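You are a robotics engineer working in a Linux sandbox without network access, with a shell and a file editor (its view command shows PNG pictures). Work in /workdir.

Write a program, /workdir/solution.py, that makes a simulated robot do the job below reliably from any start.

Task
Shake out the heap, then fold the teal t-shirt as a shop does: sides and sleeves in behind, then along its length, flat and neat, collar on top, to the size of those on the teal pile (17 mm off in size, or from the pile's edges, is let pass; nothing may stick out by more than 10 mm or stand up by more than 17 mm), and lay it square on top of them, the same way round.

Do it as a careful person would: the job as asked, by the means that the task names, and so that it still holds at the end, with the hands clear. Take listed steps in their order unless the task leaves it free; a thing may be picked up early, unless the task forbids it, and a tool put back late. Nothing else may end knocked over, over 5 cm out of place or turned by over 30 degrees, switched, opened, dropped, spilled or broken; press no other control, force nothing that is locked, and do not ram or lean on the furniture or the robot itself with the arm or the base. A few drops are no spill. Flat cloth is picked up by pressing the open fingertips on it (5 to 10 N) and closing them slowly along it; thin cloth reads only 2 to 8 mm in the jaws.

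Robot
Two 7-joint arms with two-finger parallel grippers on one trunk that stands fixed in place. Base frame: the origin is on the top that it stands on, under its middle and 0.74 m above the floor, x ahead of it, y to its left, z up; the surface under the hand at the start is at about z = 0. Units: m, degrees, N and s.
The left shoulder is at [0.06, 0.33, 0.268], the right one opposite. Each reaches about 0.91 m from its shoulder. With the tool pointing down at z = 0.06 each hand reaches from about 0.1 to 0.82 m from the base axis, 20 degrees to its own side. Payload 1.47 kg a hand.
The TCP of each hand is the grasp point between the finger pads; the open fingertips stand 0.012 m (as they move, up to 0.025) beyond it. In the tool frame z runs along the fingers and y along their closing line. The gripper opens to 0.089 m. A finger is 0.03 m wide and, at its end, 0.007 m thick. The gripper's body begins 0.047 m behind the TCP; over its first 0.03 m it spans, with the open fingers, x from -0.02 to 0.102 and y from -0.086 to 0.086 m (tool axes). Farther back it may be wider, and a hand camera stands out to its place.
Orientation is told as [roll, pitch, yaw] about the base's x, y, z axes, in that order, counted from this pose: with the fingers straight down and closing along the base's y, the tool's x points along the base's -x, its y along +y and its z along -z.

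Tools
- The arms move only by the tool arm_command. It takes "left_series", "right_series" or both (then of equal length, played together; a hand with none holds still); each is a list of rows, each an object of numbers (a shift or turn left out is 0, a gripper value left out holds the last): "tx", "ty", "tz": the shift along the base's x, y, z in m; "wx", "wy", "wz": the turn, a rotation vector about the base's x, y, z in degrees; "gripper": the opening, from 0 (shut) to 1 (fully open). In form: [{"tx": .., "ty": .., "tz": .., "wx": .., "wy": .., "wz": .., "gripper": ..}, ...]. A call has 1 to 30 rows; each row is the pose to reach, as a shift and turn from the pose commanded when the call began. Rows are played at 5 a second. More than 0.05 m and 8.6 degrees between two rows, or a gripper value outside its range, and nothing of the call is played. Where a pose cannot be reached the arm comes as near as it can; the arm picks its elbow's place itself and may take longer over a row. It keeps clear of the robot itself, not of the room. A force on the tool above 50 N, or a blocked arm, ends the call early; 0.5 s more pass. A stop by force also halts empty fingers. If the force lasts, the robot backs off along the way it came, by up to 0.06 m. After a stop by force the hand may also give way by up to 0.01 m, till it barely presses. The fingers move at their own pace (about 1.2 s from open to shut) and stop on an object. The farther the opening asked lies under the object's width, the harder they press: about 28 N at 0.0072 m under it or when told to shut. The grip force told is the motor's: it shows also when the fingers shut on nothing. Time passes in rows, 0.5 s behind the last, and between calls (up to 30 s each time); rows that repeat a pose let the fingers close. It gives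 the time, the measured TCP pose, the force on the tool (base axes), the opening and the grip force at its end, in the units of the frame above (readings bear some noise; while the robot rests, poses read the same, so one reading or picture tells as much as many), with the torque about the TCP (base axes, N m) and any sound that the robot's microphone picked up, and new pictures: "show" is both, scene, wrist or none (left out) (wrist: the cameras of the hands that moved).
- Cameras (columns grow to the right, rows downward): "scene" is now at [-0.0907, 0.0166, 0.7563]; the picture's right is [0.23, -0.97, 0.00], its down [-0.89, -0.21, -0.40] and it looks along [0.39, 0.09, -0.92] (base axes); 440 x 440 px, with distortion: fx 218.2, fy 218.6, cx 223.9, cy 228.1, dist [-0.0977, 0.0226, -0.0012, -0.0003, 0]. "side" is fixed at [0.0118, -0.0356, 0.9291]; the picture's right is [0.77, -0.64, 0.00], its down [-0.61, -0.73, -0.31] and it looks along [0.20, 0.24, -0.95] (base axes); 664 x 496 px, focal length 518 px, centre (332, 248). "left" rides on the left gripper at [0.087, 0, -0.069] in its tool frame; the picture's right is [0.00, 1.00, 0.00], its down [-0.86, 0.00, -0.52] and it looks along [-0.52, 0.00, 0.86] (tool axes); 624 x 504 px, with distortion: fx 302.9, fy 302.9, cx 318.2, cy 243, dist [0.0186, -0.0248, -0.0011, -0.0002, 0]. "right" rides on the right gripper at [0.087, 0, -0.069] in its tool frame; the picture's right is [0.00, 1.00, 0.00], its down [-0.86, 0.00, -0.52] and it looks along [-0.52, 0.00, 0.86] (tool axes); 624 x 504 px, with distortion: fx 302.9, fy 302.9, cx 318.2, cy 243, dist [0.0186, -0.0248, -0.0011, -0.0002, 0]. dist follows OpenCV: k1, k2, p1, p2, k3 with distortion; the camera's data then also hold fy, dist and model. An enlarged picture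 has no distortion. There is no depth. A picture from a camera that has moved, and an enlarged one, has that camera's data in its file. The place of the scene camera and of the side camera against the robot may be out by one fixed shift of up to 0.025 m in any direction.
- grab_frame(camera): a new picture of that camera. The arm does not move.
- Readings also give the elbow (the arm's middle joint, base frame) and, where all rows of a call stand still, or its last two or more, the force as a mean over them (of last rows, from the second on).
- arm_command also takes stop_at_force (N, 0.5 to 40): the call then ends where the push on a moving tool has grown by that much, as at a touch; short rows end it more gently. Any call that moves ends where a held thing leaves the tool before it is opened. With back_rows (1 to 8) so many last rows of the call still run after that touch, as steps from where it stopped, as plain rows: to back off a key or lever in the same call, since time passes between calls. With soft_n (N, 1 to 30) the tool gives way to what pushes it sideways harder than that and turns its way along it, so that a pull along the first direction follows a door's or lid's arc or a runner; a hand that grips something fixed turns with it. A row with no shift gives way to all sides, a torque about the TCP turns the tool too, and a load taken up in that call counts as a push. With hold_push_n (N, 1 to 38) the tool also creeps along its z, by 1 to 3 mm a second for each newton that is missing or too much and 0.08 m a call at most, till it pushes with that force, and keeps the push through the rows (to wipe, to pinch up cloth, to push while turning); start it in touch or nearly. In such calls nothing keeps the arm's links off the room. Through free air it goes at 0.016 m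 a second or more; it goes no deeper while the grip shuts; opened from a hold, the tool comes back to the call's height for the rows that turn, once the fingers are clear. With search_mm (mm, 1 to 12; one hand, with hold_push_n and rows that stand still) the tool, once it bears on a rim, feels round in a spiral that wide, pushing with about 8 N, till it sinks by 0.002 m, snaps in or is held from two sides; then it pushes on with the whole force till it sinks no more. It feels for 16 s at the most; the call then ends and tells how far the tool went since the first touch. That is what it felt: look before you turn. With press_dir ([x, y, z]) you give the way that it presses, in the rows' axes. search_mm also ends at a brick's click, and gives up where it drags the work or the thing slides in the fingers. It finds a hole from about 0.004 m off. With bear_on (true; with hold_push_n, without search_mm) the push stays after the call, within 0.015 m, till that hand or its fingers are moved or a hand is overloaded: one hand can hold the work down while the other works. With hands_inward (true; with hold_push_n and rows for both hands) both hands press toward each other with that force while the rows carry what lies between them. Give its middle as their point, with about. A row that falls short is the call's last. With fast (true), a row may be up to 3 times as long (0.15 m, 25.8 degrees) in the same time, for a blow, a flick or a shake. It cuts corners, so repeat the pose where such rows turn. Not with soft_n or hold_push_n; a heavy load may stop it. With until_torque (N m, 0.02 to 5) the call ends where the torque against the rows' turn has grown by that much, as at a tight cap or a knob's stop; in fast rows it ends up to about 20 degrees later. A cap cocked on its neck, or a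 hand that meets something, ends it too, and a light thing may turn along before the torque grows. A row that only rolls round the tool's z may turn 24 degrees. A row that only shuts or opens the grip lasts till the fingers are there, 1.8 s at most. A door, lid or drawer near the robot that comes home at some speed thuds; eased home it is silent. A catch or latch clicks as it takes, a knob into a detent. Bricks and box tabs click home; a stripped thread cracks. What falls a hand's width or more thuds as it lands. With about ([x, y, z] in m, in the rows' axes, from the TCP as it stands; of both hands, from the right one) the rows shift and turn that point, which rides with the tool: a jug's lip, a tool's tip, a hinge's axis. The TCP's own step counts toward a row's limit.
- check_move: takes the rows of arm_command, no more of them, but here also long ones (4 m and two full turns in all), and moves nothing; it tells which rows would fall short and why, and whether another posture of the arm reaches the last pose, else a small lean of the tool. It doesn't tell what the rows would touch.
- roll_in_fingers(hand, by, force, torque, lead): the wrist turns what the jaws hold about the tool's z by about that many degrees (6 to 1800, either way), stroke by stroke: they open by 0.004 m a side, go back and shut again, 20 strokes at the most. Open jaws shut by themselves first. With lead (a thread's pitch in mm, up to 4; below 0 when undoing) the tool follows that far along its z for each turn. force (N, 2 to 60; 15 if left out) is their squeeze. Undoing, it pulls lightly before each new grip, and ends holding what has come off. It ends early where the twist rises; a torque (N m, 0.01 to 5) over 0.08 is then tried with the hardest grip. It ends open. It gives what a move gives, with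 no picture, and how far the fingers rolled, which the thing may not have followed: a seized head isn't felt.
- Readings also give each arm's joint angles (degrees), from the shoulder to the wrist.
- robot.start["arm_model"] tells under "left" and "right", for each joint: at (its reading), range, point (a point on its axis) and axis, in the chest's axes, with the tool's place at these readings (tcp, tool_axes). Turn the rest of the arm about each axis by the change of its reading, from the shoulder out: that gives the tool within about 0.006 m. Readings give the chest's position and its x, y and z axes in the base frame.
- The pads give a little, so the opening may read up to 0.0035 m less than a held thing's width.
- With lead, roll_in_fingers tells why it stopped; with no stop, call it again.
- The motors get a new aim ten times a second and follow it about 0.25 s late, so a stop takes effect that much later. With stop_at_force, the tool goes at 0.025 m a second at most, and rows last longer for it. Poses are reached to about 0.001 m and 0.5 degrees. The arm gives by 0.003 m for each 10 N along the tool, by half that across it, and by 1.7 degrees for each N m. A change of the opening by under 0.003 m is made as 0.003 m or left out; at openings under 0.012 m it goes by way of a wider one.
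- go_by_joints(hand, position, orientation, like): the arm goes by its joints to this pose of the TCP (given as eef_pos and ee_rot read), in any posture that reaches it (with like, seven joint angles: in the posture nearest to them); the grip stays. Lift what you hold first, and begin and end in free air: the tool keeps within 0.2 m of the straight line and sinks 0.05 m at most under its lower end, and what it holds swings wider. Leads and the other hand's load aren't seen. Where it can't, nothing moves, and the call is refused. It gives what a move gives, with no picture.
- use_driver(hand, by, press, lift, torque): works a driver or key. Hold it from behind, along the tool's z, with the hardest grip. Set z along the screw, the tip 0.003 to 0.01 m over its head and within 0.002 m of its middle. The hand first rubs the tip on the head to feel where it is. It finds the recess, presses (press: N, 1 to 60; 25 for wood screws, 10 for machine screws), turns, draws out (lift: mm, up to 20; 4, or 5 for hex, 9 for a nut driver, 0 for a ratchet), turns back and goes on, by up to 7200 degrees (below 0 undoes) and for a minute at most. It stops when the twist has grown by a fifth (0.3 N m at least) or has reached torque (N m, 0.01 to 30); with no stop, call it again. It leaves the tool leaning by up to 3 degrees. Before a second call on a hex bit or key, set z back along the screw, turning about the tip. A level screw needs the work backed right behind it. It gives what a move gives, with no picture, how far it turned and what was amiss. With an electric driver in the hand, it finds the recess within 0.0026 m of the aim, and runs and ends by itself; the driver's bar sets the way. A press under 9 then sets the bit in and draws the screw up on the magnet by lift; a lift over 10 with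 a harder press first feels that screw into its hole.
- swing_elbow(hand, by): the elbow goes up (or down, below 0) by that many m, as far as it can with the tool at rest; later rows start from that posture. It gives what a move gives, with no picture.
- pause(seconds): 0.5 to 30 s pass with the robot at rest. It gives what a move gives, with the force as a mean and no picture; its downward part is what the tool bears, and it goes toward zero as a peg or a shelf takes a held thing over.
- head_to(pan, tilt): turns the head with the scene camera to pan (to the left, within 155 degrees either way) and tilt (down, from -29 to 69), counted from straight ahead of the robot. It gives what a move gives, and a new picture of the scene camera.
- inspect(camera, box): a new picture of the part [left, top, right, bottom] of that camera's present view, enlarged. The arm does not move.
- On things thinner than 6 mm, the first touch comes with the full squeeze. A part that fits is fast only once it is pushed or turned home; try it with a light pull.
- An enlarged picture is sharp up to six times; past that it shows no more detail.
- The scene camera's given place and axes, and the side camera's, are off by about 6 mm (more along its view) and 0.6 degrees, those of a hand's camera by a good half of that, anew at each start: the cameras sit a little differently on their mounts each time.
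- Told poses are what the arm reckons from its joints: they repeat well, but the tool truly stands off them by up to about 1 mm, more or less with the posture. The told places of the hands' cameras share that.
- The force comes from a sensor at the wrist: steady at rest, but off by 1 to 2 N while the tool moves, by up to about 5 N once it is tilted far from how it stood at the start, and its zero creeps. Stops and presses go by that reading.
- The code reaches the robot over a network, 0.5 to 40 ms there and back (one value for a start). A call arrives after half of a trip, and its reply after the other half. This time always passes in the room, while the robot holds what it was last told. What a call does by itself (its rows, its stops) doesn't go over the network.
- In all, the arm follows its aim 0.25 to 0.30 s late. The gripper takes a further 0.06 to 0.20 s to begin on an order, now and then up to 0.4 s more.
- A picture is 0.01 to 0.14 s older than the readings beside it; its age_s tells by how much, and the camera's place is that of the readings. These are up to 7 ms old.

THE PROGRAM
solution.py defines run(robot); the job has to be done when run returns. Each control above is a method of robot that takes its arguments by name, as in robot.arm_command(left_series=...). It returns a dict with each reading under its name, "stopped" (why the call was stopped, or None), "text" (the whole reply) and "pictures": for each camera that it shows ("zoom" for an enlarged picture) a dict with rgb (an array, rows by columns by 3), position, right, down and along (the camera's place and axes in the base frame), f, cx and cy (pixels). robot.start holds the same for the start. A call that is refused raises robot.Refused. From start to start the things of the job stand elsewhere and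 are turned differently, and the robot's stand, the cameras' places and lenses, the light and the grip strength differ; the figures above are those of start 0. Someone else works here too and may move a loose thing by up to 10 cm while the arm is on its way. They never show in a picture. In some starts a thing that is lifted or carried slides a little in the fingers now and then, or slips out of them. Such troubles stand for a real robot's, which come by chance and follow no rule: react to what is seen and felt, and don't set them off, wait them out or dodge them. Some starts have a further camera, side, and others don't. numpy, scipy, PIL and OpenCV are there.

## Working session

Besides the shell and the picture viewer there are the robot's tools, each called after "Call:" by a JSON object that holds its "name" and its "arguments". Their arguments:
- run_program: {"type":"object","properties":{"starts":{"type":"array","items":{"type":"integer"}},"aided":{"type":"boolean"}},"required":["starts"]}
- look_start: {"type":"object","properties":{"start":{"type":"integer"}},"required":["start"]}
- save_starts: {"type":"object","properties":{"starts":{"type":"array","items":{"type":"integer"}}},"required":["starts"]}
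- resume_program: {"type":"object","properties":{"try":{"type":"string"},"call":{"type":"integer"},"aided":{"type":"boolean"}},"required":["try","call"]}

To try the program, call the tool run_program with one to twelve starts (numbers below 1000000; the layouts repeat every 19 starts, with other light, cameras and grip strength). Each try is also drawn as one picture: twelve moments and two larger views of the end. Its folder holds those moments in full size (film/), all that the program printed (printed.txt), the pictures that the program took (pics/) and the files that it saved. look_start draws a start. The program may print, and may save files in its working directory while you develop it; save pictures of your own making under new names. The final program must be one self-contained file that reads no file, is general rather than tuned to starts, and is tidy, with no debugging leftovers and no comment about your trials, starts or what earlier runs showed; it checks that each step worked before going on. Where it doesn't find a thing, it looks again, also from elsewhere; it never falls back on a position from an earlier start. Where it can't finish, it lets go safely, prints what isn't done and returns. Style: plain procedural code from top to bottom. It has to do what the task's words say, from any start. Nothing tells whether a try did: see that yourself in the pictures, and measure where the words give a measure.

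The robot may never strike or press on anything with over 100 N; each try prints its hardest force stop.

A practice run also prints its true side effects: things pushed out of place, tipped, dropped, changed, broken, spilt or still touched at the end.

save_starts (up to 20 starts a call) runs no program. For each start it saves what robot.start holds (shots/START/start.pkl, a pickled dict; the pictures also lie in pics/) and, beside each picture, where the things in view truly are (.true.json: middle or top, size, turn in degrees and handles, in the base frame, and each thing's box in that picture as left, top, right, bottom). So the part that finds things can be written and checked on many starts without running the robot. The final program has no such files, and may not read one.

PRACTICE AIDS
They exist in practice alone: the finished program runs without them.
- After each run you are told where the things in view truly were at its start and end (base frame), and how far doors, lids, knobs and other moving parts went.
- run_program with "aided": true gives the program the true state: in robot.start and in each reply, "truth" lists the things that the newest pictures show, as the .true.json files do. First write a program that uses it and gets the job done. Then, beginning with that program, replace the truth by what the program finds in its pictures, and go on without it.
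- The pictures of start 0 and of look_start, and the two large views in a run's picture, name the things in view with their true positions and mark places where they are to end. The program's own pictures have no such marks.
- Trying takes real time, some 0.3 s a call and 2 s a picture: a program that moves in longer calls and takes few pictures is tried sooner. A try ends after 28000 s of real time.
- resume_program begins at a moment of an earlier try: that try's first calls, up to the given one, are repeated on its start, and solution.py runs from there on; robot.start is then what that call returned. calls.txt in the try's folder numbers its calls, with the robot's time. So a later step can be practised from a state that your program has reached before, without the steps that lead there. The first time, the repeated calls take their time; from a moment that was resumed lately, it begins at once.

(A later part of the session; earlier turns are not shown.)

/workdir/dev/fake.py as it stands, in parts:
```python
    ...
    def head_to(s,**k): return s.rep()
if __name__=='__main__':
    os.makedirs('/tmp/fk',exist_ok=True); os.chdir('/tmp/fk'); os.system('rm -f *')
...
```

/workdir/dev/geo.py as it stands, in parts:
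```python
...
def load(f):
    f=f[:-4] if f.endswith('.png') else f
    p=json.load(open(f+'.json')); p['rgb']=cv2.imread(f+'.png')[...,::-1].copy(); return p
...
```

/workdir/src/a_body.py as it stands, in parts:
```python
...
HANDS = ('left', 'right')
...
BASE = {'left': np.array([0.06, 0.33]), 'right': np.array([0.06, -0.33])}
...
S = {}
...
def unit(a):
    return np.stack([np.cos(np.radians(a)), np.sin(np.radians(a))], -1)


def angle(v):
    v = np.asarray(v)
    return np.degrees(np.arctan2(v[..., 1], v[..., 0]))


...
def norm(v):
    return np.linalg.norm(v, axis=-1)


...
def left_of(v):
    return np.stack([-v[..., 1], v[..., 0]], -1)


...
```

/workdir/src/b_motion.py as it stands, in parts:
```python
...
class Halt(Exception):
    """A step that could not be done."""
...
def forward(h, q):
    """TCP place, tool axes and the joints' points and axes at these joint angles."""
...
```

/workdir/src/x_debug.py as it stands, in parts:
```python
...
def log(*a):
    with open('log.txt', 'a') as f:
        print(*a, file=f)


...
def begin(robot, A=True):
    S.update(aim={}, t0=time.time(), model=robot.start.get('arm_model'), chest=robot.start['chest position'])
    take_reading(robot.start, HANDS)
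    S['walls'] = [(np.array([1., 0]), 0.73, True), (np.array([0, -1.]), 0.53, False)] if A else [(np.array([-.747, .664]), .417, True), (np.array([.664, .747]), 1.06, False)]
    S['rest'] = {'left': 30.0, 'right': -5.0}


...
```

View /workdir/runs/009_start14/film.png

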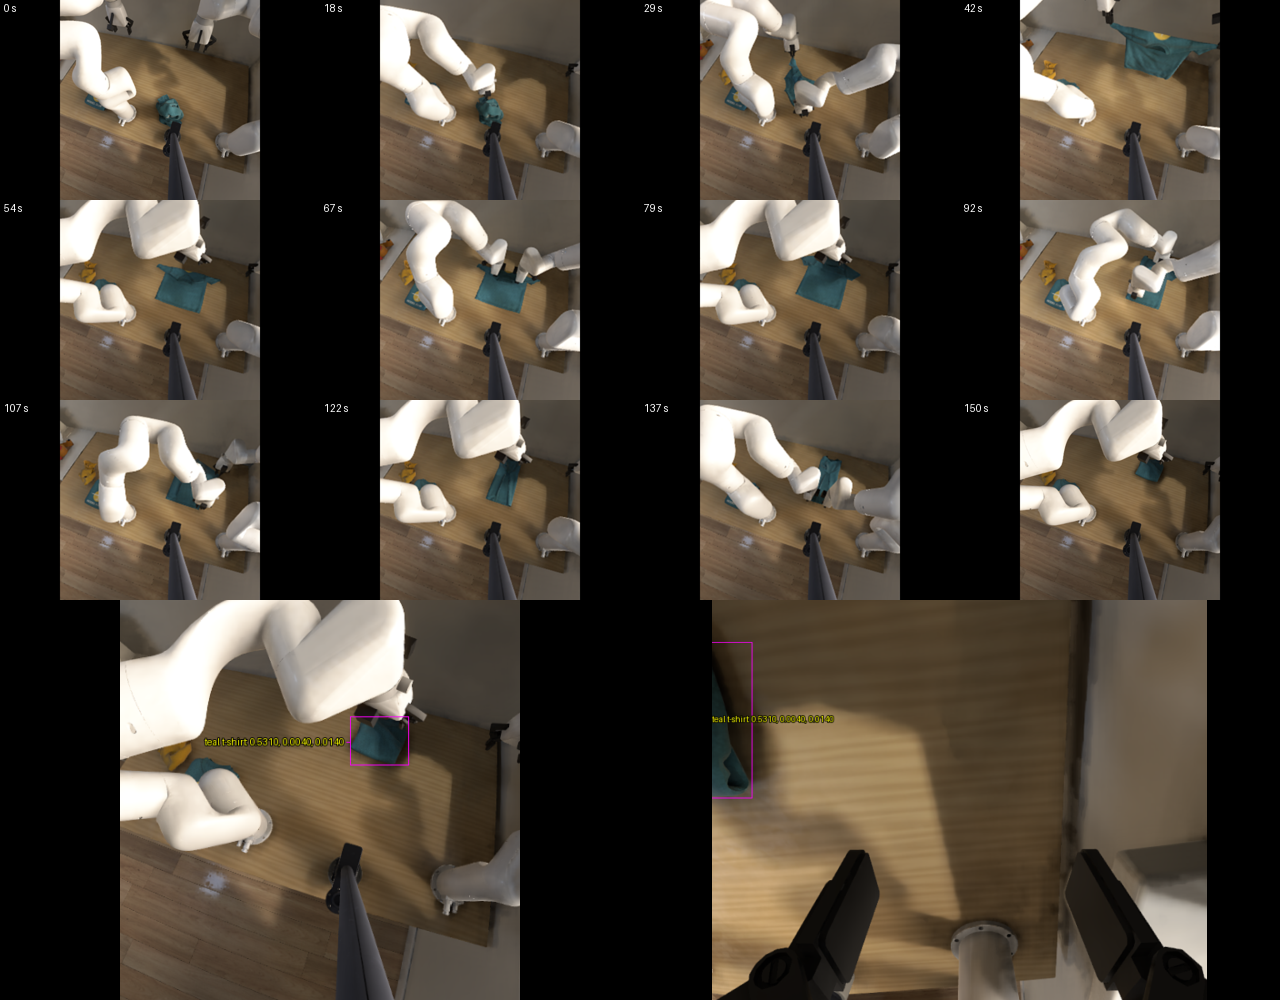

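```bash
cd /workdir; cat > src/c_see.py <<'E'


# ---------------------------------------------------------------- pictures
def project(pic, P):
    d = np.asarray(P, float) - pic['position']
    z = d @ pic['along']
    x, y = d @ pic['right'] / np.maximum(z, 1e-3), d @ pic['down'] / np.maximum(z, 1e-3)
    r2 = x * x + y * y
    if pic.get('dist') is not None:
        k1, k2, p1, p2, k3 = pic['dist']
        s = 1 + k1 * r2 + k2 * r2 ** 2 + k3 * r2 ** 3
        x, y = x * s + 2 * p1 * x * y + p2 * (r2 + 2 * x * x), y * s + p1 * (r2 + 2 * y * y) + 2 * p2 * x * y
    uv = np.stack([pic['f'] * x + pic['cx'], pic.get('fy', pic['f']) * y + pic['cy']], -1)
    return np.where(((z < 0.01) | (r2 > 2.6))[..., None], -1e4, uv)


def grid(centre, half, cell):
    """Places on a square of the table, with x along the columns and y along the rows."""
    a = np.arange(-half, half + cell / 2, cell)
    return np.stack(np.meshgrid(centre[0] + a, centre[1] + a), -1)


def sample(pic, image, G, z=0.0):
    """What an image of this picture shows at places of a grid, at height z."""
    uv = project(pic, np.dstack([G, np.broadcast_to(z, G.shape[:2])])).astype(np.float32)
    return cv2.remap(image.astype(np.float32), uv[..., 0], uv[..., 1], cv2.INTER_LINEAR)


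def blur(image, sigma):
    return cv2.GaussianBlur(image.astype(np.float32), (0, 0), sigma)


def opened(mask, size):
    return cv2.morphologyEx(mask.astype(np.uint8), cv2.MORPH_OPEN, np.ones((size, size), np.uint8)) > 0


def grown(mask, size):
    return cv2.dilate(mask.astype(np.uint8), np.ones((size, size), np.uint8)) > 0


def tealness(pic):
    r, g, b = blur(pic['rgb'], 0.8).transpose(2, 0, 1)
    return (np.minimum(g, 1.25 * b) - r) / (g + r + 20)


def shading(pic, fine, coarse):
    light = np.log(pic['rgb'].mean(2) + 5)
    return blur(light, fine) - blur(light, coarse)


def past_fingers(pic):
    """The part of a hand camera's picture that its open fingers leave free."""
    v, u = np.indices(pic['rgb'].shape[:2])
    u, v = np.abs(u - pic['cx']) / pic['f'], (v - pic['cy']) / pic['f']
    return (v < 0.13) | ((v < 0.68) & (u < 0.32)) | (v < u - 0.42)


def patches(mask, G, least=0.004):
    """Outlines of the patches in a mask that cover at least that area, the largest first."""
    cell = G[0, 1, 0] - G[0, 0, 0]
    found = cv2.findContours(mask.astype(np.uint8), cv2.RETR_EXTERNAL, cv2.CHAIN_APPROX_NONE)[0]
    found = sorted((c for c in found if cv2.contourArea(c) * cell ** 2 >= least), key=cv2.contourArea, reverse=True)
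    return [G[c[:, 0, 1], c[:, 0, 0]] for c in found]


def filled(o, G):
    cells = np.round((o - G[0, 0]) / (G[0, 1, 0] - G[0, 0, 0])).astype(np.int32)
    return cv2.fillPoly(np.zeros(G.shape[:2], np.uint8), [cells], 1) > 0


def area(o):
    return cv2.contourArea(o.astype(np.float32))


def middle(o):
    return (o.max(0) + o.min(0)) / 2


def depth_in(o, p):
    return cv2.pointPolygonTest(o.astype(np.float32), (float(p[0]), float(p[1])), True)


def extent(o, p, u, half=0.008):
    """How far an outline reaches from p along u, within a narrow lane."""
    lane = np.abs((o - p) @ left_of(u)) < half
    if not lane.any():
        raise Halt('the cloth does not lie as it should')
    far = (o[lane] - p) @ u
    return float(np.median(far[far > far.max() - 0.02]))


def straightest(points, guess, span, both=True, cell=0.001):
    """The direction near a guess along which the points (and, with both, across which) line up best."""
    def sharpness(a):
        bins = [np.bincount(((c - c.min()) / cell).astype(int) + 8, minlength=1) for c in (points @ unit(a + 90), points @ unit(a))]
        return sum(np.sum(np.convolve(b, np.hanning(11)) ** 2) for b in bins[:1 + both])
    return max(guess + np.arange(-span, span + 0.1, 0.5), key=sharpness)


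def heights(pics, G, low, high):
    """Height of the surface over a grid, from two pictures of a hand camera."""
    grains = [shading(pic, 0.8, 3) for pic in pics]
    levels = np.arange(low, high, 0.0015)
    scores = []
    for z in levels:
        a, b = (sample(pic, grain, G, z) for pic, grain in zip(pics, grains))
        scores.append(blur(a * b, 5) / np.sqrt(blur(a * a, 5) * blur(b * b, 5) + 1e-12))
    return cv2.medianBlur(levels[np.argmax(scores, 0)].astype(np.float32), 5)


# ---------------------------------------------------------------- the table
ROOM = grid([0.4, 0.2], 0.95, 0.01)


def surfaces(pic, near, usable):
    """Where a picture shows the table, the floor, something grey and something coloured; near is on the table."""
    r, g, b = np.log(blur(pic['rgb'], 1.5) + 3).transpose(2, 0, 1)
    seen = sample(pic, usable, ROOM) > 0.99
    warm, green = sample(pic, r - b, ROOM), sample(pic, blur(g - 0.6 * r - 0.4 * b, 2), ROOM)
    teal = sample(pic, tealness(pic), ROOM) > 0.06
    close = seen & ~teal & (norm(ROOM - near) < 0.3)
    close &= warm > np.percentile(warm[close], 75) - 0.1
    warm, green = warm - np.median(warm[close]), green - np.median(green[close])
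    wood = seen & (np.abs(warm) < 0.27)
    return dict(seen=seen, table=wood & (green > -0.027), floor=wood & (green <= -0.027), grey=seen & ~teal & (warm <= -0.27),
                coloured=seen & opened(teal | (warm > 0.45), 3))


def edge_support(view, normal, beyond):
    """For each offset along a normal, the length of line with the table before it and the named surface beyond."""
    inner, outer = (cv2.warpAffine(view[name].astype(np.float32), np.c_[np.eye(2), k * normal], view[name].shape[::-1])
                    for name, k in (('table', 2.0), (beyond, -2.0)))
    offsets = np.round(ROOM @ normal / 0.01).astype(int) + 200
    return np.convolve(np.bincount(offsets.ravel(), (inner * outer).ravel(), 400), [1 / 3] * 3, 'same') * 0.01


def table_edges(view, near):
    """The table's edges as (outward normal, offset, whether a wall stands there)."""
    top = opened(view['table'], 5)
    o = max(patches(top, ROOM, 0.02), key=lambda o: area(o) - max(-depth_in(o, near), 0))
    view = dict(view, table=view['table'] & grown(filled(o, ROOM), 5))
    def support(a):
        return np.array([edge_support(view, unit(a), beyond) for beyond in ('floor', 'grey')])
    along = max(np.arange(0.0, 90.0), key=lambda a: sum(support(a + turn).max() ** 2 for turn in (0, 90, 180, 270)))
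    edges = []
    for a in along + np.array([0, 90, 180, 270]):
        found = support(a)
        found[:, :int(max(near @ unit(a), (BASE['left'] @ unit(a)), (BASE['right'] @ unit(a))) / 0.01) + 205] = 0
        wall, k = np.unravel_index(found.argmax(), found.shape)
        if found.max() > 0.1:
            edges.append((unit(a), (k - 200) * 0.01, bool(wall)))
    return edges
E
cat > dev/t_table.py <<'E'
import pickle,sys,json,glob,time
for f in ('a_body','b_motion','c_see'): exec(open(f'src/{f}.py').read())
ims=[]
for k in range(19):
    st=pickle.load(open(f'shots/{k}/start.pkl','rb')); pic=st['pictures']['scene']; t0=time.time()
    near=np.array([t for t in json.load(open(f'shots/{k}/pics/000_scene.true.json'))['things'] if t['name']=='teal t-shirt'][0]['centre'][:2])
    v=surfaces(pic,near,np.ones(pic['rgb'].shape[:2]))
    E=table_edges(v,near)
    print(k,[(int(angle(n)),round(o,2),w) for n,o,w in E],round(time.time()-t0,1))
    im=np.zeros(ROOM.shape[:2]+(3,),'u1')
    for n,c in (('table',(0,200,200)),('floor',(0,60,150)),('grey',(128,128,128)),('coloured',(255,0,0))): im[v[n]]=c
    for n,o,w in E: im[np.abs(ROOM@n-o)<0.005]=(0,0,255) if w else (0,255,0)
    ims.append(cv2.resize(im.transpose(1,0,2)[::-1,::-1],(240,240)))
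ims.append(ims[0]*0)
cv2.imwrite('/tmp/a.png',np.vstack([np.hstack(ims[i:i+5]) for i in range(0,20,5)]))
E
python3 dev/t_table.py | sed 's/np.float64//g'
```

```text
0 [(0, (0.73), True), (90, (0.98), True), (180, (0.1), False), (-90, (0.46), True)] 0.6
1 [(44, (0.73), True), (134, (0.52), True), (-46, (0.42), False)] 0.5
2 [(42, (0.97), True), (132, (0.59), True), (-48, (0.37), True)] 0.4
3 [(0, (0.73), True), (90, (0.54), True), (180, (0.1), False), (-90, (0.49), True)] 0.5
4 [(45, (1.3), True), (135, (0.41), True), (-45, (0.41), False)] 0.5
5 [(1, (0.75), True), (91, (0.37), True), (-179, (0.08), False), (-89, (0.47), True)] 0.5
6 [(0, (0.72), True), (180, (0.09), True), (-90, (0.49), True)] 0.4
7 [(45, (1.1), True), (135, (0.46), True), (-45, (0.38), True)] 0.3
8 [(28, (0.77), True), (118, (0.33), True), (-62, (1.1), True)] 0.3
9 [(0, (0.76), True), (90, (0.97), True), (180, (0.08), False), (-90, (0.47), True)] 0.3
10 [(0, (0.71), True), (90, (0.85), True), (180, (0.11), False), (-90, (0.47), True)] 0.3
11 [(0, (0.74), True), (90, (0.96), True), (180, (0.09), False), (-90, (0.48), True)] 0.3
12 [(0, (0.75), True), (90, (0.97), True), (180, (0.08), False), (-90, (0.47), True)] 0.3
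13 [(0, (0.75), True), (90, (0.95), True), (180, (0.09), False), (-90, (0.49), True)] 0.3
14 [(0, (0.72), True), (180, (0.1), False), (-90, (0.5), True)] 0.3
15 [(1, (0.73), True), (91, (0.88), True), (-179, (0.08), False), (-89, (0.51), True)] 0.3
16 [(1, (0.76), True), (91, (0.94), False), (-179, (0.06), False), (-89, (0.48), True)] 0.3
17 [(0, (0.73), True), (90, (0.96), True), (180, (0.09), False), (-90, (0.48), True)] 0.3
18 [(0, (0.72), True), (90, (0.98), True), (180, (0.12), False), (-90, (0.46), True)] 0.3
```

View /tmp/a.png

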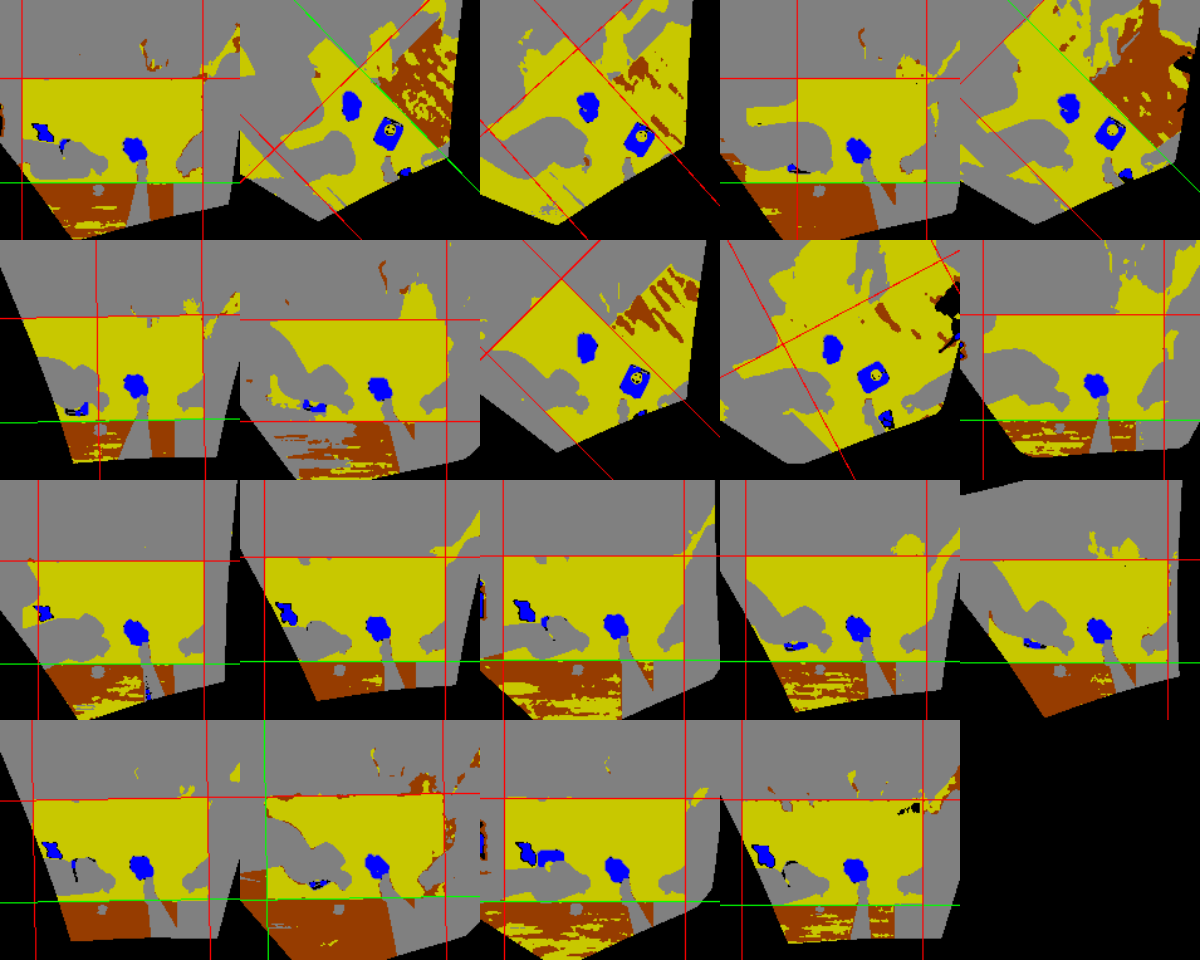

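```bash
cd /workdir; python3 - <<'E'
s=open('src/c_see.py').read()
i=s.index('# ---------------------------------------------------------------- the table')
s=s[:i]+'''# ---------------------------------------------------------------- the table
ROOM = grid([0.4, 0.2], 0.95, 0.01)


def past_robot(pic):
    """The part of a picture that the arms and the mast leave free."""
    chains = [(np.array([[0, 0, 0], [-0.02, 0, 0.68]]), 0.045)]
    for h in HANDS:
        tcp, _, joints, _ = forward(h, S['last'][h + '_joint angles'])
        chains.append((np.vstack([np.r_[BASE[h], 0], joints[1:], tcp]), 0.095))
    free = np.ones(pic['rgb'].shape[:2], np.uint8)
    for chain, radius in chains:
        for p in np.linspace(chain[:-1], chain[1:], 12).reshape(-1, 3):
            u, v = project(pic, p)
            depth = (p - pic['position']) @ pic['along']
            if u > -1e3 and depth > 0.3:
                cv2.circle(free, (int(u), int(v)), int(pic['f'] * radius / depth), 0, -1)
    return free > 0


def top_view(pic, usable):
    """A picture laid on the table's plane: what it sees, its warmth, its greenness and its teal."""
    r, g, b = np.log(blur(pic['rgb'], 1.0) + 3).transpose(2, 0, 1)
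    return dict(seen=sample(pic, usable, ROOM) > 0.99, warm=sample(pic, r - b, ROOM),
                green=sample(pic, blur(g - 0.6 * r - 0.4 * b, 1.5), ROOM), teal=sample(pic, tealness(pic), ROOM) > 0.06)


def colour_steps(view, normal):
    """For each offset along a normal: how far wood gives way to grey, and to redder wood, along the line there."""
    def at(name, k):
        return cv2.warpAffine(view[name].astype(np.float32), np.c_[np.eye(2), -k * normal], view[name].shape[::-1])
    usable = (at('plain', -1.5) > 0.99) & (at('plain', 1.5) > 0.99) & (at('warm', -1.5) > view['wood'] - 0.15)
    offsets = np.round(ROOM[usable] @ normal / 0.01).astype(int) + 200
    steps = [np.clip((at(name, -1.5) - at(name, 1.5))[usable] / size, -1, 1) for name, size in (('warm', 0.2), ('green', 0.04))]
    return np.array([np.bincount(offsets, step, 400) for step in steps]) * 0.01


def table_edges(views, near):
    """The table's edges as (outward normal, offset, whether a wall stands there). The first view is the head's."""
    for view in views:
        plain = view['seen'] & ~grown(view['teal'], 5)
        view['wood'] = np.percentile(view['warm'][plain & (norm(ROOM - near) < 0.45)], 70)
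        view['plain'] = plain & ~grown(view['warm'] > view['wood'] + 0.4, 5)
    def strength(a):
        return sum(colour_steps(view, unit(a + turn)).sum(0).max() ** 2 for view in views for turn in (0, 90, 180, 270))
    along = max(np.arange(0.0, 90.0, 2.0), key=strength)
    along = max(along + np.arange(-1.5, 1.6, 0.5), key=strength)
    edges = []
    for normal in unit(along + np.array([0, 90, 180, 270])):
        steps = np.array([colour_steps(view, normal) for view in views])
        steps[..., :int(max(p @ normal for p in (near, *BASE.values())) / 0.01) + 208] = 0
        steps[0] = cv2.dilate(steps[0], np.ones((1, 5)))
        total = steps.sum((0, 1))
        k = np.argmax(total * np.linspace(1.6, 0.4, 400))
        grey, red = steps[..., k].sum(0)
        print('   ', int(angle(normal)), (k - 200) / 100, np.round(steps[..., k], 2).tolist(), round(red / grey, 2))
        if total[k] > 0.15:
            edges.append((normal, (k - 200) * 0.01, red < grey))
    return edges
'''
open('src/c_see.py','w').write(s)
E
cat > dev/t_table.py <<'E'
import pickle,sys,json,glob,time
for f in ('a_body','b_motion','c_see'): exec(open(f'src/{f}.py').read())
ims=[]
for k in map(int,sys.argv[1:]):
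    st=pickle.load(open(f'shots/{k}/start.pkl','rb')); t0=time.time()
    S.update(model=st['arm_model'],chest=st['chest position'],last=st)
    near=np.array([t for t in json.load(open(f'shots/{k}/pics/000_scene.true.json'))['things'] if t['name']=='teal t-shirt'][0]['centre'][:2])
    P=st['pictures']
    vs=[top_view(P['scene'],past_robot(P['scene']))]+[top_view(P[h],past_robot(P[h])&past_fingers(P[h])) for h in HANDS]
    print(k); E=table_edges(vs,near)
    row=[]
    for v in vs:
        im=cv2.applyColorMap(np.clip((v['warm']-v['wood'])*300+170,0,255).astype('u1'),cv2.COLORMAP_JET); im[~v['plain']]=0
        for n,o,w in E: im[np.abs(ROOM@n-o)<0.005]=(255,255,255) if w else (255,0,255)
        row.append(im.transpose(1,0,2)[::-1,::-1])
    ims.append(np.vstack(row))
cv2.imwrite('/tmp/a.png',np.hstack(ims))
E
python3 dev/t_table.py 1 2 4 7 8 5 6 12| sed 's/np.float64//g'
```

```text
1
    45 1.05 [[0.2, 0.1], [0.38, 0.23], [0.0, 0.01]] 0.57
    135 0.38 [[0.13, 0.05], [0.0, 0.0], [0.0, 0.0]] 0.42
    -135 -2.0 [[0.0, 0.0], [0.0, 0.0], [0.0, 0.0]] nan
    -45 0.4 [[0.32, 0.64], [0.38, 0.33], [0.18, 0.69]] 1.9
2
    45 1.07 [[0.42, 0.15], [0.69, 0.45], [0.04, 0.03]] 0.54
    135 0.42 [[0.25, 0.09], [0.02, 0.01], [0.0, 0.0]] 0.36
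    -135 -2.0 [[0.0, 0.0], [0.0, 0.0], [0.0, 0.0]] nan
    -45 0.4 [[0.25, 0.35], [0.46, 0.36], [0.08, 0.57]] 1.61
4
    45 1.05 [[0.33, 0.12], [0.54, 0.38], [0.06, 0.04]] 0.58
    135 0.38 [[0.3, 0.11], [0.0, 0.0], [0.0, 0.0]] 0.37
    -135 -2.0 [[0.0, 0.0], [0.0, 0.0], [0.0, 0.0]] nan
    -45 0.4 [[0.18, 0.65], [0.11, 0.25], [-0.04, 0.5]] 5.71
7
    45 1.07 [[0.45, 0.19], [0.76, 0.34], [0.05, 0.03]] 0.45
    135 0.43 [[0.27, 0.09], [0.07, 0.02], [0.0, 0.0]] 0.35
    -135 -2.0 [[0.0, 0.0], [0.0, 0.0], [0.0, 0.0]] nan
    -45 0.39 [[0.67, 0.65], [0.14, 0.19], [0.08, 0.27]] 1.25
8
    45 1.05 [[0.26, 0.04], [0.27, 0.11], [0.12, 0.05]] 0.32
    135 0.4 [[0.34, 0.12], [0.0, 0.0], [0.0, 0.0]] 0.34
    -135 0.34 [[0.01, 0.01], [0.0, 0.0], [0.0, 0.0]] 2.41
    -45 0.37 [[0.4, 0.26], [0.46, 0.24], [-0.04, 0.08]] 0.71
5
    0 0.72 [[0.43, 0.11], [0.69, 0.17], [0.45, 0.11]] 0.24
    90 0.94 [[0.0, 0.0], [0.09, 0.02], [0.0, 0.0]] 0.18
    180 0.05 [[0.51, 0.66], [0.0, 0.0], [0.0, 0.0]] 1.28
    -90 0.46 [[0.31, 0.25], [0.0, 0.0], [0.17, 0.1]] 0.73
6
    0 0.72 [[0.98, 0.43], [0.7, 0.49], [0.67, 0.41]] 0.57
    90 0.73 [[0.04, 0.02], [0.02, 0.03], [0.0, 0.0]] 0.84
    180 0.07 [[0.47, 0.4], [0.0, 0.0], [0.0, 0.0]] 0.84
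    -90 0.46 [[0.45, 0.27], [0.0, 0.0], [0.25, 0.17]] 0.62
12
    0 0.72 [[0.64, 0.24], [0.65, 0.26], [0.65, 0.22]] 0.37
    90 0.48 [[0.02, 0.02], [0.01, 0.01], [0.0, 0.0]] 0.92
    180 0.06 [[0.47, 0.58], [0.0, 0.0], [0.0, 0.0]] 1.23
    -90 0.46 [[0.45, 0.24], [0.0, 0.0], [0.09, 0.04]] 0.52<string>:166: RuntimeWarning: invalid value encountered in scalar divide
```

View /tmp/a.png

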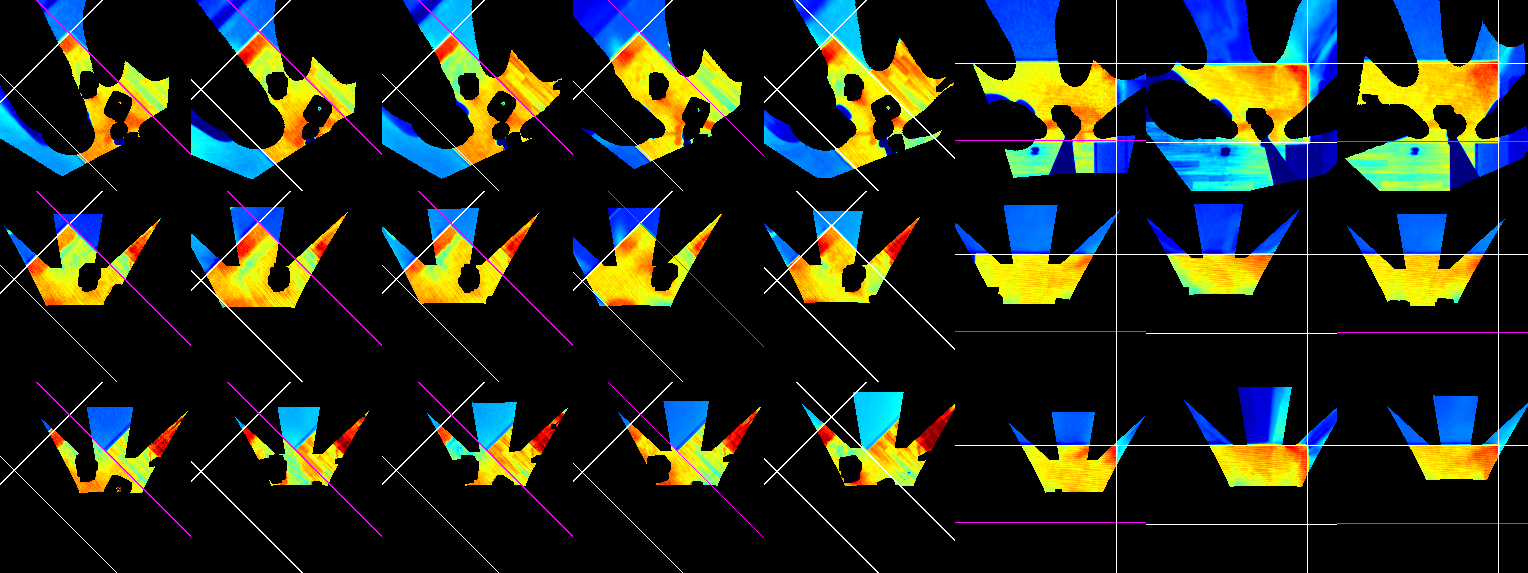

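```bash
cd /workdir; python3 - <<'E'
s=open('src/c_see.py').read()
i=s.index('def colour_steps')
s=s[:i]+'''def edge_lengths(view, normal):
    """For each offset along a normal, the length of line at which the table's colour gives way to another."""
    def at(name, k):
        return cv2.warpAffine(view[name].astype(np.float32), np.c_[np.eye(2), -k * normal], view[name].shape[::-1])
    usable = (at('plain', -1.5) > 0.99) & (at('plain', 1.5) > 0.99) & (at('warm', -1.5) > view['wood'] - 0.15)
    step = sum(np.clip((at(name, -1.5) - at(name, 1.5))[usable] / size, -1, 1) for name, size in (('warm', 0.2), ('green', 0.04)))
    return np.bincount(np.round(ROOM[usable] @ normal / 0.01).astype(int) + 200, step, 400) * 0.005


def table_edges(views, near):
    """The table's edges as (outward normal, offset, whether a wall stands there). The first view is the head's."""
    for view in views:
        plain = view['seen'] & ~grown(view['teal'], 5)
        view['wood'] = np.percentile(view['warm'][plain & (norm(ROOM - near) < 0.45)], 70)
        view['plain'] = plain & ~grown(view['warm'] > view['wood'] + 0.4, 5)
    def strength(a):
        return sum(edge_lengths(view, unit(a + turn)).max() ** 2 for view in views for turn in (0, 90, 180, 270))
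    along = max(np.arange(0.0, 90.0, 2.0), key=strength)
    along = max(along + np.arange(-1.5, 1.6, 0.5), key=strength)
    lines = []
    for normal in unit(along + np.array([0, 90, 180, 270])):
        lengths = [edge_lengths(view, normal) for view in views]
        total = np.convolve(lengths[0], [0.1, 0.25, 0.3, 0.25, 0.1], 'same') + sum(lengths[1:])
        total[:int(max(p @ normal for p in (near, *BASE.values())) / 0.01) + 208] = 0
        k = np.argmax(total * np.linspace(1.6, 0.4, 400))
        if total[k] > 0.06:
            lines.append((normal, (k - 200) * 0.01))
    over = np.array([ROOM @ normal - offset for normal, offset in lines])
    edges = []
    for i, (normal, offset) in enumerate(lines):
        beyond = (over[i] > 0.03) & (over[i] < 0.25) & (np.delete(over, i, 0) < -0.05).all(0)
        before = (over < -0.03).all(0) & (over[i] > -0.25)
        greyer = [np.median(tone[before & v['plain']]) - tone[beyond & v['plain']] for v in views if (before & v['plain']).any()
                  for tone in [v['warm'] - 4.5 * v['green']]]
        print('   ', int(angle(normal)), round(offset,2), round(np.median(np.concatenate(greyer)),2), end='')
        edges.append((normal, offset, bool(np.median(np.concatenate(greyer)) > 0.07)))
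    return edges
'''
open('src/c_see.py','w').write(s)
E
python3 dev/t_table.py $(seq 0 18) | sed 's/np.float64//g' | tr -s ' '
```

```text
0
 0 0.72 0.22 90 0.97 0.42 180 0.1 -0.09 -90 0.46 0.351
 45 1.05 0.28 -45 0.4 -0.052
 45 1.07 0.3 135 0.42 0.29 -45 0.4 -0.063
 0 0.72 0.29 180 0.09 -0.07 -90 0.47 0.264
 45 1.05 0.21 135 0.4 0.33 -45 0.4 -0.155
 0 0.72 0.28 180 0.07 0.05 -90 0.46 0.296
 0 0.72 0.3 180 0.09 0.07 -90 0.47 0.357
 45 1.07 0.32 135 0.42 0.28 -45 0.4 0.038
 45 1.07 0.35 135 0.41 0.26 -45 0.37 0.019
 0 0.73 0.26 -179 0.07 -0.04 -89 0.46 0.2610
 0 0.71 0.29 89 0.96 0.07 179 0.11 -0.02 -90 0.45 0.2811
 0 0.73 0.27 180 0.09 -0.04 -90 0.47 0.312
 0 0.73 0.3 180 0.08 -0.03 -90 0.46 0.3813
 0 0.73 0.28 90 0.94 0.37 180 0.08 -0.01 -90 0.48 0.2714
 0 0.72 0.15 90 0.41 -0.01 180 0.1 -0.01 -90 0.49 0.2615
 0 0.72 0.28 90 0.89 0.43 180 0.08 -0.04 -90 0.49 0.3316
 0 0.73 0.3 -179 0.06 -0.02 -89 0.47 0.2817
 0 0.72 0.26 179 0.09 -0.01 -90 0.46 0.3918
 0 0.72 0.28 180 0.11 -0.1 -90 0.47 0.36
```

```bash
cd /workdir; python3 - <<'E'
s=open('src/c_see.py').read()
i=s.index('def table_edges')
s=s[:i]+'''def table_edges(head_views, hand_views, near):
    """The table's edges as (outward normal, offset, whether a wall stands there)."""
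    views = []
    for view in head_views + hand_views:
        plain = view['seen'] & ~grown(view['teal'], 5)
        close = plain & (norm(ROOM - near) < 0.45)
        if close.sum() > 200:
            wood = np.percentile(view['warm'][close], 70)
            views.append(dict(view, wood=wood, plain=plain & ~grown(view['warm'] > wood + 0.4, 5), rough=any(view is v for v in head_views)))
    def lengths(a):
        return sum(np.convolve(edge_lengths(v, unit(a)), [0.1, 0.25, 0.3, 0.25, 0.1] if v['rough'] else [1.0], 'same') for v in views)
    def strength(a):
        return sum(lengths(a + turn).max() ** 2 for turn in (0, 90, 180, 270))
    along = max(np.arange(0.0, 90.0, 2.0), key=strength)
    along = max(along + np.arange(-1.5, 1.6, 0.5), key=strength)
    lines = []
    for a in along + np.array([0, 90, 180, 270]):
        found = lengths(a)
        found[:int(max(p @ unit(a) for p in (near, *BASE.values())) / 0.01) + 208] = 0
        k = np.argmax(found * np.linspace(1.6, 0.4, 400))
        if found[k] > 0.04:
            lines.append((unit(a), (k - 200) * 0.01))
    over = np.array([ROOM @ normal - offset for normal, offset in lines])
    edges = []
    for i, (normal, offset) in enumerate(lines):
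        beyond = (over[i] > 0.03) & (over[i] < 0.25) & (np.delete(over, i, 0) < -0.05).all(0)
        before = (over < -0.03).all(0) & (over[i] > -0.25)
        drops = [np.median(tones[before & v['plain']], 0) - tones[beyond & v['plain']]
                 for v in views if (before & v['plain']).any() for tones in [np.dstack([v['warm'] - 4.5 * v['green'], v['green']])]]
        if sum(map(len, drops)) > 50:
            greyer, redder = np.median(np.concatenate(drops), 0)
            log('   edge', int(angle(normal)), round(offset, 2), round(greyer, 2), round(redder, 3))  #dbg
            if greyer > 0.11 or redder > 0.012:
                edges.append((normal, offset, bool(greyer > 0.11)))
    return edges


# ---------------------------------------------------------------- the shirt in a picture
def body_frame(o, e):
    """Middle of the hem, direction to the collar and the body's width, from an outline and a rough direction."""
    for _ in range(2):
        s = o @ e - np.percentile(o @ e, 5)
        sides = o[(s > 0.035) & (s < 0.19)]
        if len(sides) < 20:
            raise Halt('the shirt does not lie open')
        e = unit(straightest(sides, angle(e), 20, both=False))
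    t = sides @ left_of(e)
    mid = (t.max() + t.min()) / 2
    low, high = np.median(t[t < mid]), np.median(t[t > mid])
    centre = (sides @ e).mean() * e + (low + high) / 2 * left_of(e)
    return centre - extent(o, centre, -e, 0.07) * e, e, high - low


def shoulder_edge(pic, fold, e, d):
    """The edge of a shoulder that lies folded back on the body, from the neck outward: a dark line that slopes toward the fold."""
    back, slope = np.meshgrid(np.arange(0.035, 0.16, 0.001), np.arange(0.15, 0.8, 0.025))
    t = np.arange(0.065, 0.151, 0.0025)
    line = fold + t[:, None] * d - (back[..., None] - slope[..., None] * (t - 0.09))[..., None] * e
    dark = np.clip(-sample(pic, shading(pic, 0.7, 2.5), line.reshape(-1, len(t), 2), 0.005), -0.05, 0.05).mean(1)
    best = dark.argmax()
    return fold + 0.09 * d - back.ravel()[best] * e, dark[best]


def printed(pic, o, z):
    """Outlines of the print within a piece of teal cloth, the largest first."""
    G = grid(middle(o), np.ptp(o, axis=0).max() / 2 + 0.01, 0.001)
    teal = sample(pic, tealness(pic), G, z)
    inside = filled(o, G)
    return patches(~grown(~inside, 5) & (teal < 0.55 * np.median(teal[inside])), G, 1e-5)


def print_pose(pic, o, z):
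    """Middle of the printed disc and the direction from the lettering over it to the collar, if both show."""
    marks = printed(pic, o, z)
    if not marks or not 0.004 < area(marks[0]) < 0.011:
        return None
    G = grid(middle(marks[0]), 0.09, 0.001)
    disc = filled(marks[0], G)
    round_part = cv2.morphologyEx(disc.astype(np.uint8), cv2.MORPH_OPEN, cv2.getStructuringElement(cv2.MORPH_ELLIPSE, (41, 41))) > 0
    if not round_part.any():
        return None
    centre = G[round_part].mean(0)
    letters = [m for m in marks[1:] if 0.05 < norm(middle(m) - centre) < 0.11]
    if len(letters) < 3:
        return None
    letters = np.concatenate(letters)
    rough = angle(centre - letters.mean(0))
    return centre, unit(straightest(letters, rough + 90, 35, both=False) - 90)
'''
open('src/c_see.py','w').write(s)
E
cat > dev/t_flapview.py <<'E'
import sys,glob,json,re,ast; sys.path.insert(0,'dev'); import geo
for f in ('a_body','b_motion','c_see'): exec(open(f'src/{f}.py').read())
def load(f):
    p=geo.load(f)
    for k in('position','right','down','along'): p[k]=np.array(p[k])
    return p
def show(pic,G,z,pts):
    im=sample(pic,pic['rgb'],G,z)[...,::-1]; im=np.clip(im*125/np.median(im.max(2)),0,255).astype('u1').copy(); c=G[0,1,0]-G[0,0,0]
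    for p in pts: cv2.circle(im,tuple(np.round((p-G[0,0])/c).astype(int).tolist()),2,(0,0,255),-1)
    return im.transpose(1,0,2)[::-1,::-1]
if __name__=='__main__':
  ims=[]
  for k in (0,3,5,6,9,10,11,12,13,14):
    p=load(sorted(glob.glob(f'runs/009_start{k}/pics/*_left.png'))[2])
    G=grid([0.43,0],0.3,0.002); o=patches(sample(p,tealness(p),G,0.003)>0.06,G)[0]
    m,e,w=body_frame(o,np.array([1. if k in(3,10,13,14) else -1,0])); d=left_of(e)
    pts=[m]; out=[]
    for sg in (1,-1):
        L=extent(o,m+sg*0.09*d,e); q,c=shoulder_edge(p,m+L*e,e,sg*d); pts+=[q,m+L*e+sg*0.09*d]
        out+=[round(L,3),round(2*L-(q-m)@e,3),round(float(c),3)]
    print(k,round(angle(e),1),round(w,3),out,round(area(o),4),[round(area(x),4) for x in printed(p,o,0.003)[:2]])
    ims.append(show(p,G,0.004,pts))
  for r,f,P,z in(('010_start12',0,(0.135,0.53),0.042),('011_start13',0,(0.101,0.552),0.042),('011_start13',-1,(0.101,0.552),0.07),('013_start13',-1,(0.101,0.552),0.07),('010_start12',-1,(0.135,0.53),0.07)):
    fs=[x for x in sorted(glob.glob(f'runs/{r}/pics/*_left.png')) if not x.endswith('000_left.png')]
    fs=[x for x in fs if np.hypot(*(np.array(load(x)['position'][:2])-P))<0.15 and load(x)['position'][2]>0.3]
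    p=load(fs[f]); G=grid(P,0.15,0.001); o=patches(sample(p,tealness(p),G,z-0.01)>0.06,G)[0]
    c,u=print_pose(p,o,z); d=left_of(u)
    print(r,np.round(c,4),round(angle(u),1),'ext',[round(extent(o,c,v,0.06),3) for v in(u,-u,d,-d)],round(((o-c)@u).max(),3),round(area(printed(p,o,z)[0]),4))
    ims.append(show(p,G,z,[c,c+0.1*u]))
  cv2.imwrite('/tmp/a.png',np.vstack([np.hstack(ims[i:i+5]) for i in(0,5,10)]))
E
python3 dev/t_flapview.py | sed 's/np.float64//g'
```

```text
0 -177.5 0.319 [0.275, (0.31), 0.038, 0.278, (0.396), 0.05] 0.092 []
3 -6.0 0.326 [0.309, (0.415), 0.05, 0.318, (0.429), 0.047] 0.1062 []
5 179.5 0.321 [0.301, (0.402), 0.044, 0.313, (0.405), 0.044] 0.1019 []
6 -177.5 0.32 [0.298, (0.428), 0.037, 0.29, (0.406), 0.047] 0.0961 []
9 180.0 0.322 [0.296, (0.401), 0.049, 0.3, (0.396), 0.047] 0.1 [0.0001]
10 -7.5 0.32 [0.303, (0.401), 0.05, 0.313, (0.413), 0.043] 0.1022 []
11 -178.5 0.323 [0.292, (0.328), 0.033, 0.28, (0.39), 0.048] 0.0952 []
12 -177.5 0.316 [0.294, (0.418), 0.029, 0.288, (0.401), 0.048] 0.0955 []
13 0.0 0.32 [0.31, (0.408), 0.048, 0.314, (0.411), 0.048] 0.1034 []
14 -2.0 0.321 [0.307, (0.404), 0.042, 0.314, (0.409), 0.046] 0.1049 []Traceback (most recent call last):
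  File "/workdir/dev/t_flapview.py", line 27, in <module>
    c,u=print_pose(p,o,z); d=left_of(u)
    ^^^
TypeError: cannot unpack non-iterable NoneType object
```

View /tmp/a.png

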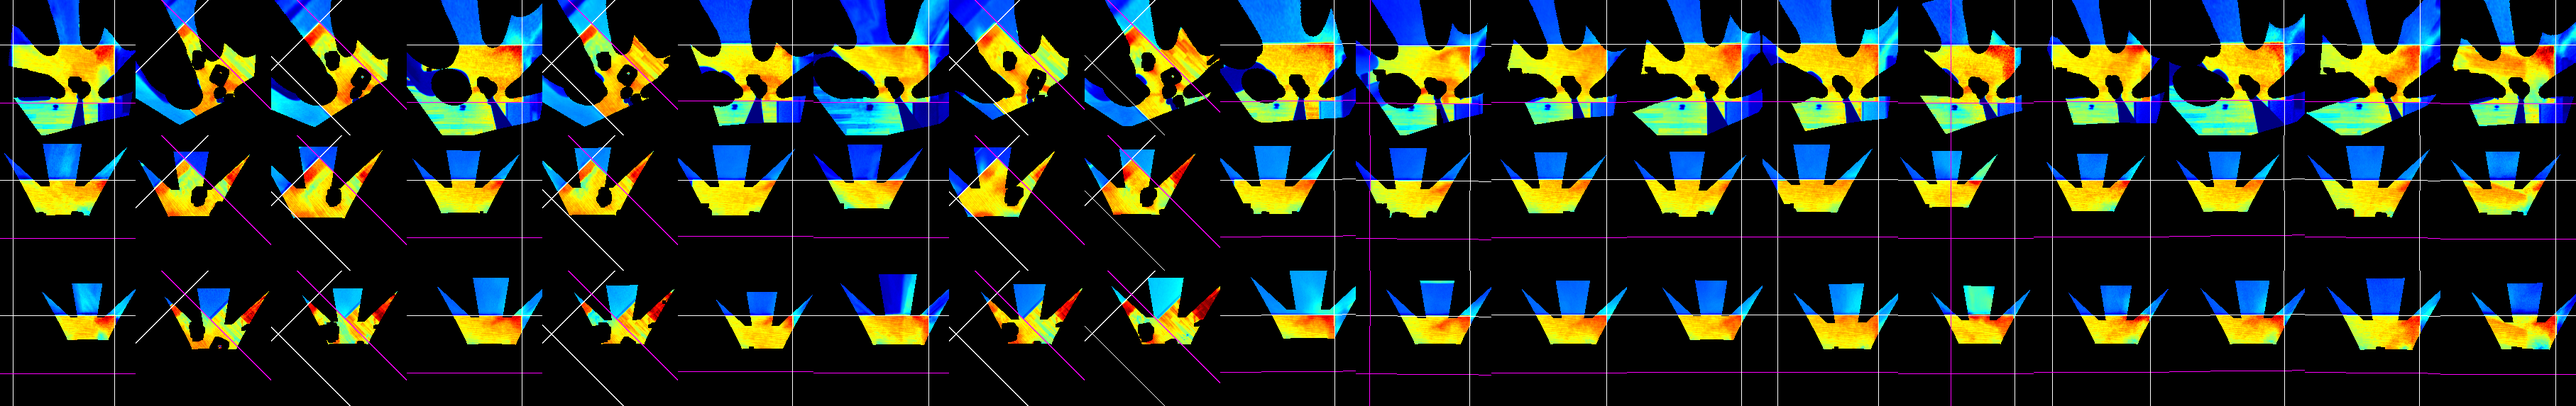

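```bash
cd /workdir; python3 - <<'E'
s=open('src/c_see.py').read()
a=s.index('def shoulder_edge'); b=s.index('def printed')
s=s[:a]+'''def shoulder_edge(pic, fold, e, d, guess):
    """Where the edge of a shoulder that lies folded back shows as a dark line, 0.09 m to the side d of the fold's middle."""
    back, slope = np.meshgrid(guess + np.arange(-0.03, 0.03, 0.001), np.arange(0.15, 0.8, 0.025))
    t = np.arange(0.065, 0.151, 0.0025)
    line = fold + t[:, None] * d - (back[..., None] - slope[..., None] * (t - 0.09))[..., None] * e
    dark = np.clip(-sample(pic, shading(pic, 0.7, 2.5), line.reshape(-1, len(t), 2), 0.005), -0.07, 0.07).mean(1)
    best = dark.argmax()
    return fold + 0.09 * d - back.ravel()[best] * e, dark[best]


'''+s[b:]
open('src/c_see.py','w').write(s)
s=open('dev/t_flapview.py').read()
s=s.replace('shoulder_edge(p,m+L*e,e,sg*d)','shoulder_edge(p,m+L*e,e,sg*d,0.405-L)').replace("    c,u=print_pose(p,o,z); d","    print([round(area(x),5) for x in printed(p,o,z)]); r_=print_pose(p,o,z); c,u=r_ if r_ else (np.array(P),np.array([1.,0])); d")
open('dev/t_flapview.py','w').write(s)
E
python3 dev/t_flapview.py | sed 's/np.float64//g'
```

```text
0 -177.5 0.319 [0.275, (0.396), 0.032, 0.278, (0.395), 0.069] 0.092 []
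3 -6.0 0.326 [0.309, (0.416), 0.066, 0.318, (0.429), 0.065] 0.1062 []
5 179.5 0.321 [0.301, (0.402), 0.059, 0.313, (0.404), 0.053] 0.1019 []
6 -177.5 0.32 [0.298, (0.427), 0.049, 0.29, (0.405), 0.06] 0.0961 []
9 180.0 0.322 [0.296, (0.4), 0.068, 0.3, (0.395), 0.06] 0.1 [0.0001]
10 -7.5 0.32 [0.303, (0.401), 0.064, 0.313, (0.414), 0.057] 0.1022 []
11 -178.5 0.323 [0.292, (0.423), 0.039, 0.28, (0.39), 0.063] 0.0952 []
12 -177.5 0.316 [0.294, (0.418), 0.033, 0.288, (0.401), 0.062] 0.0955 []
13 0.0 0.32 [0.31, (0.408), 0.058, 0.314, (0.41), 0.061] 0.1034 []
14 -2.0 0.321 [0.307, (0.404), 0.052, 0.314, (0.409), 0.056] 0.1049 []
[0.00574, 0.00088, 0.00086, 0.00066]
010_start12 [0.135 0.53 ] 0.0 ext [0.102, 0.108, 0.094, 0.087] 0.11 0.0057
[0.00571, 0.0009, 0.00087, 0.00065]
011_start13 [0.101 0.552] 0.0 ext [0.107, 0.115, 0.102, 0.092] 0.115 0.0057
[0.00568, 0.00117, 0.00057, 0.00055, 0.00042, 1e-05]
011_start13 [0.1086 0.5274] 10.5 ext [0.105, 0.103, 0.12, 0.077] 0.112 0.0057
[0.0061, 0.00088, 0.00067, 0.00047, 0.00038, 9e-05, 3e-05]
013_start13 [0.1182 0.5437] -70.1 ext [0.076, 0.106, 0.108, 0.113] 0.082 0.0061
[0.00385, 0.00109, 0.00062, 0.00047, 1e-05]
010_start12 [0.135 0.53 ] 0.0 ext [0.128, 0.097, 0.093, 0.104] 0.139 0.0039
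```

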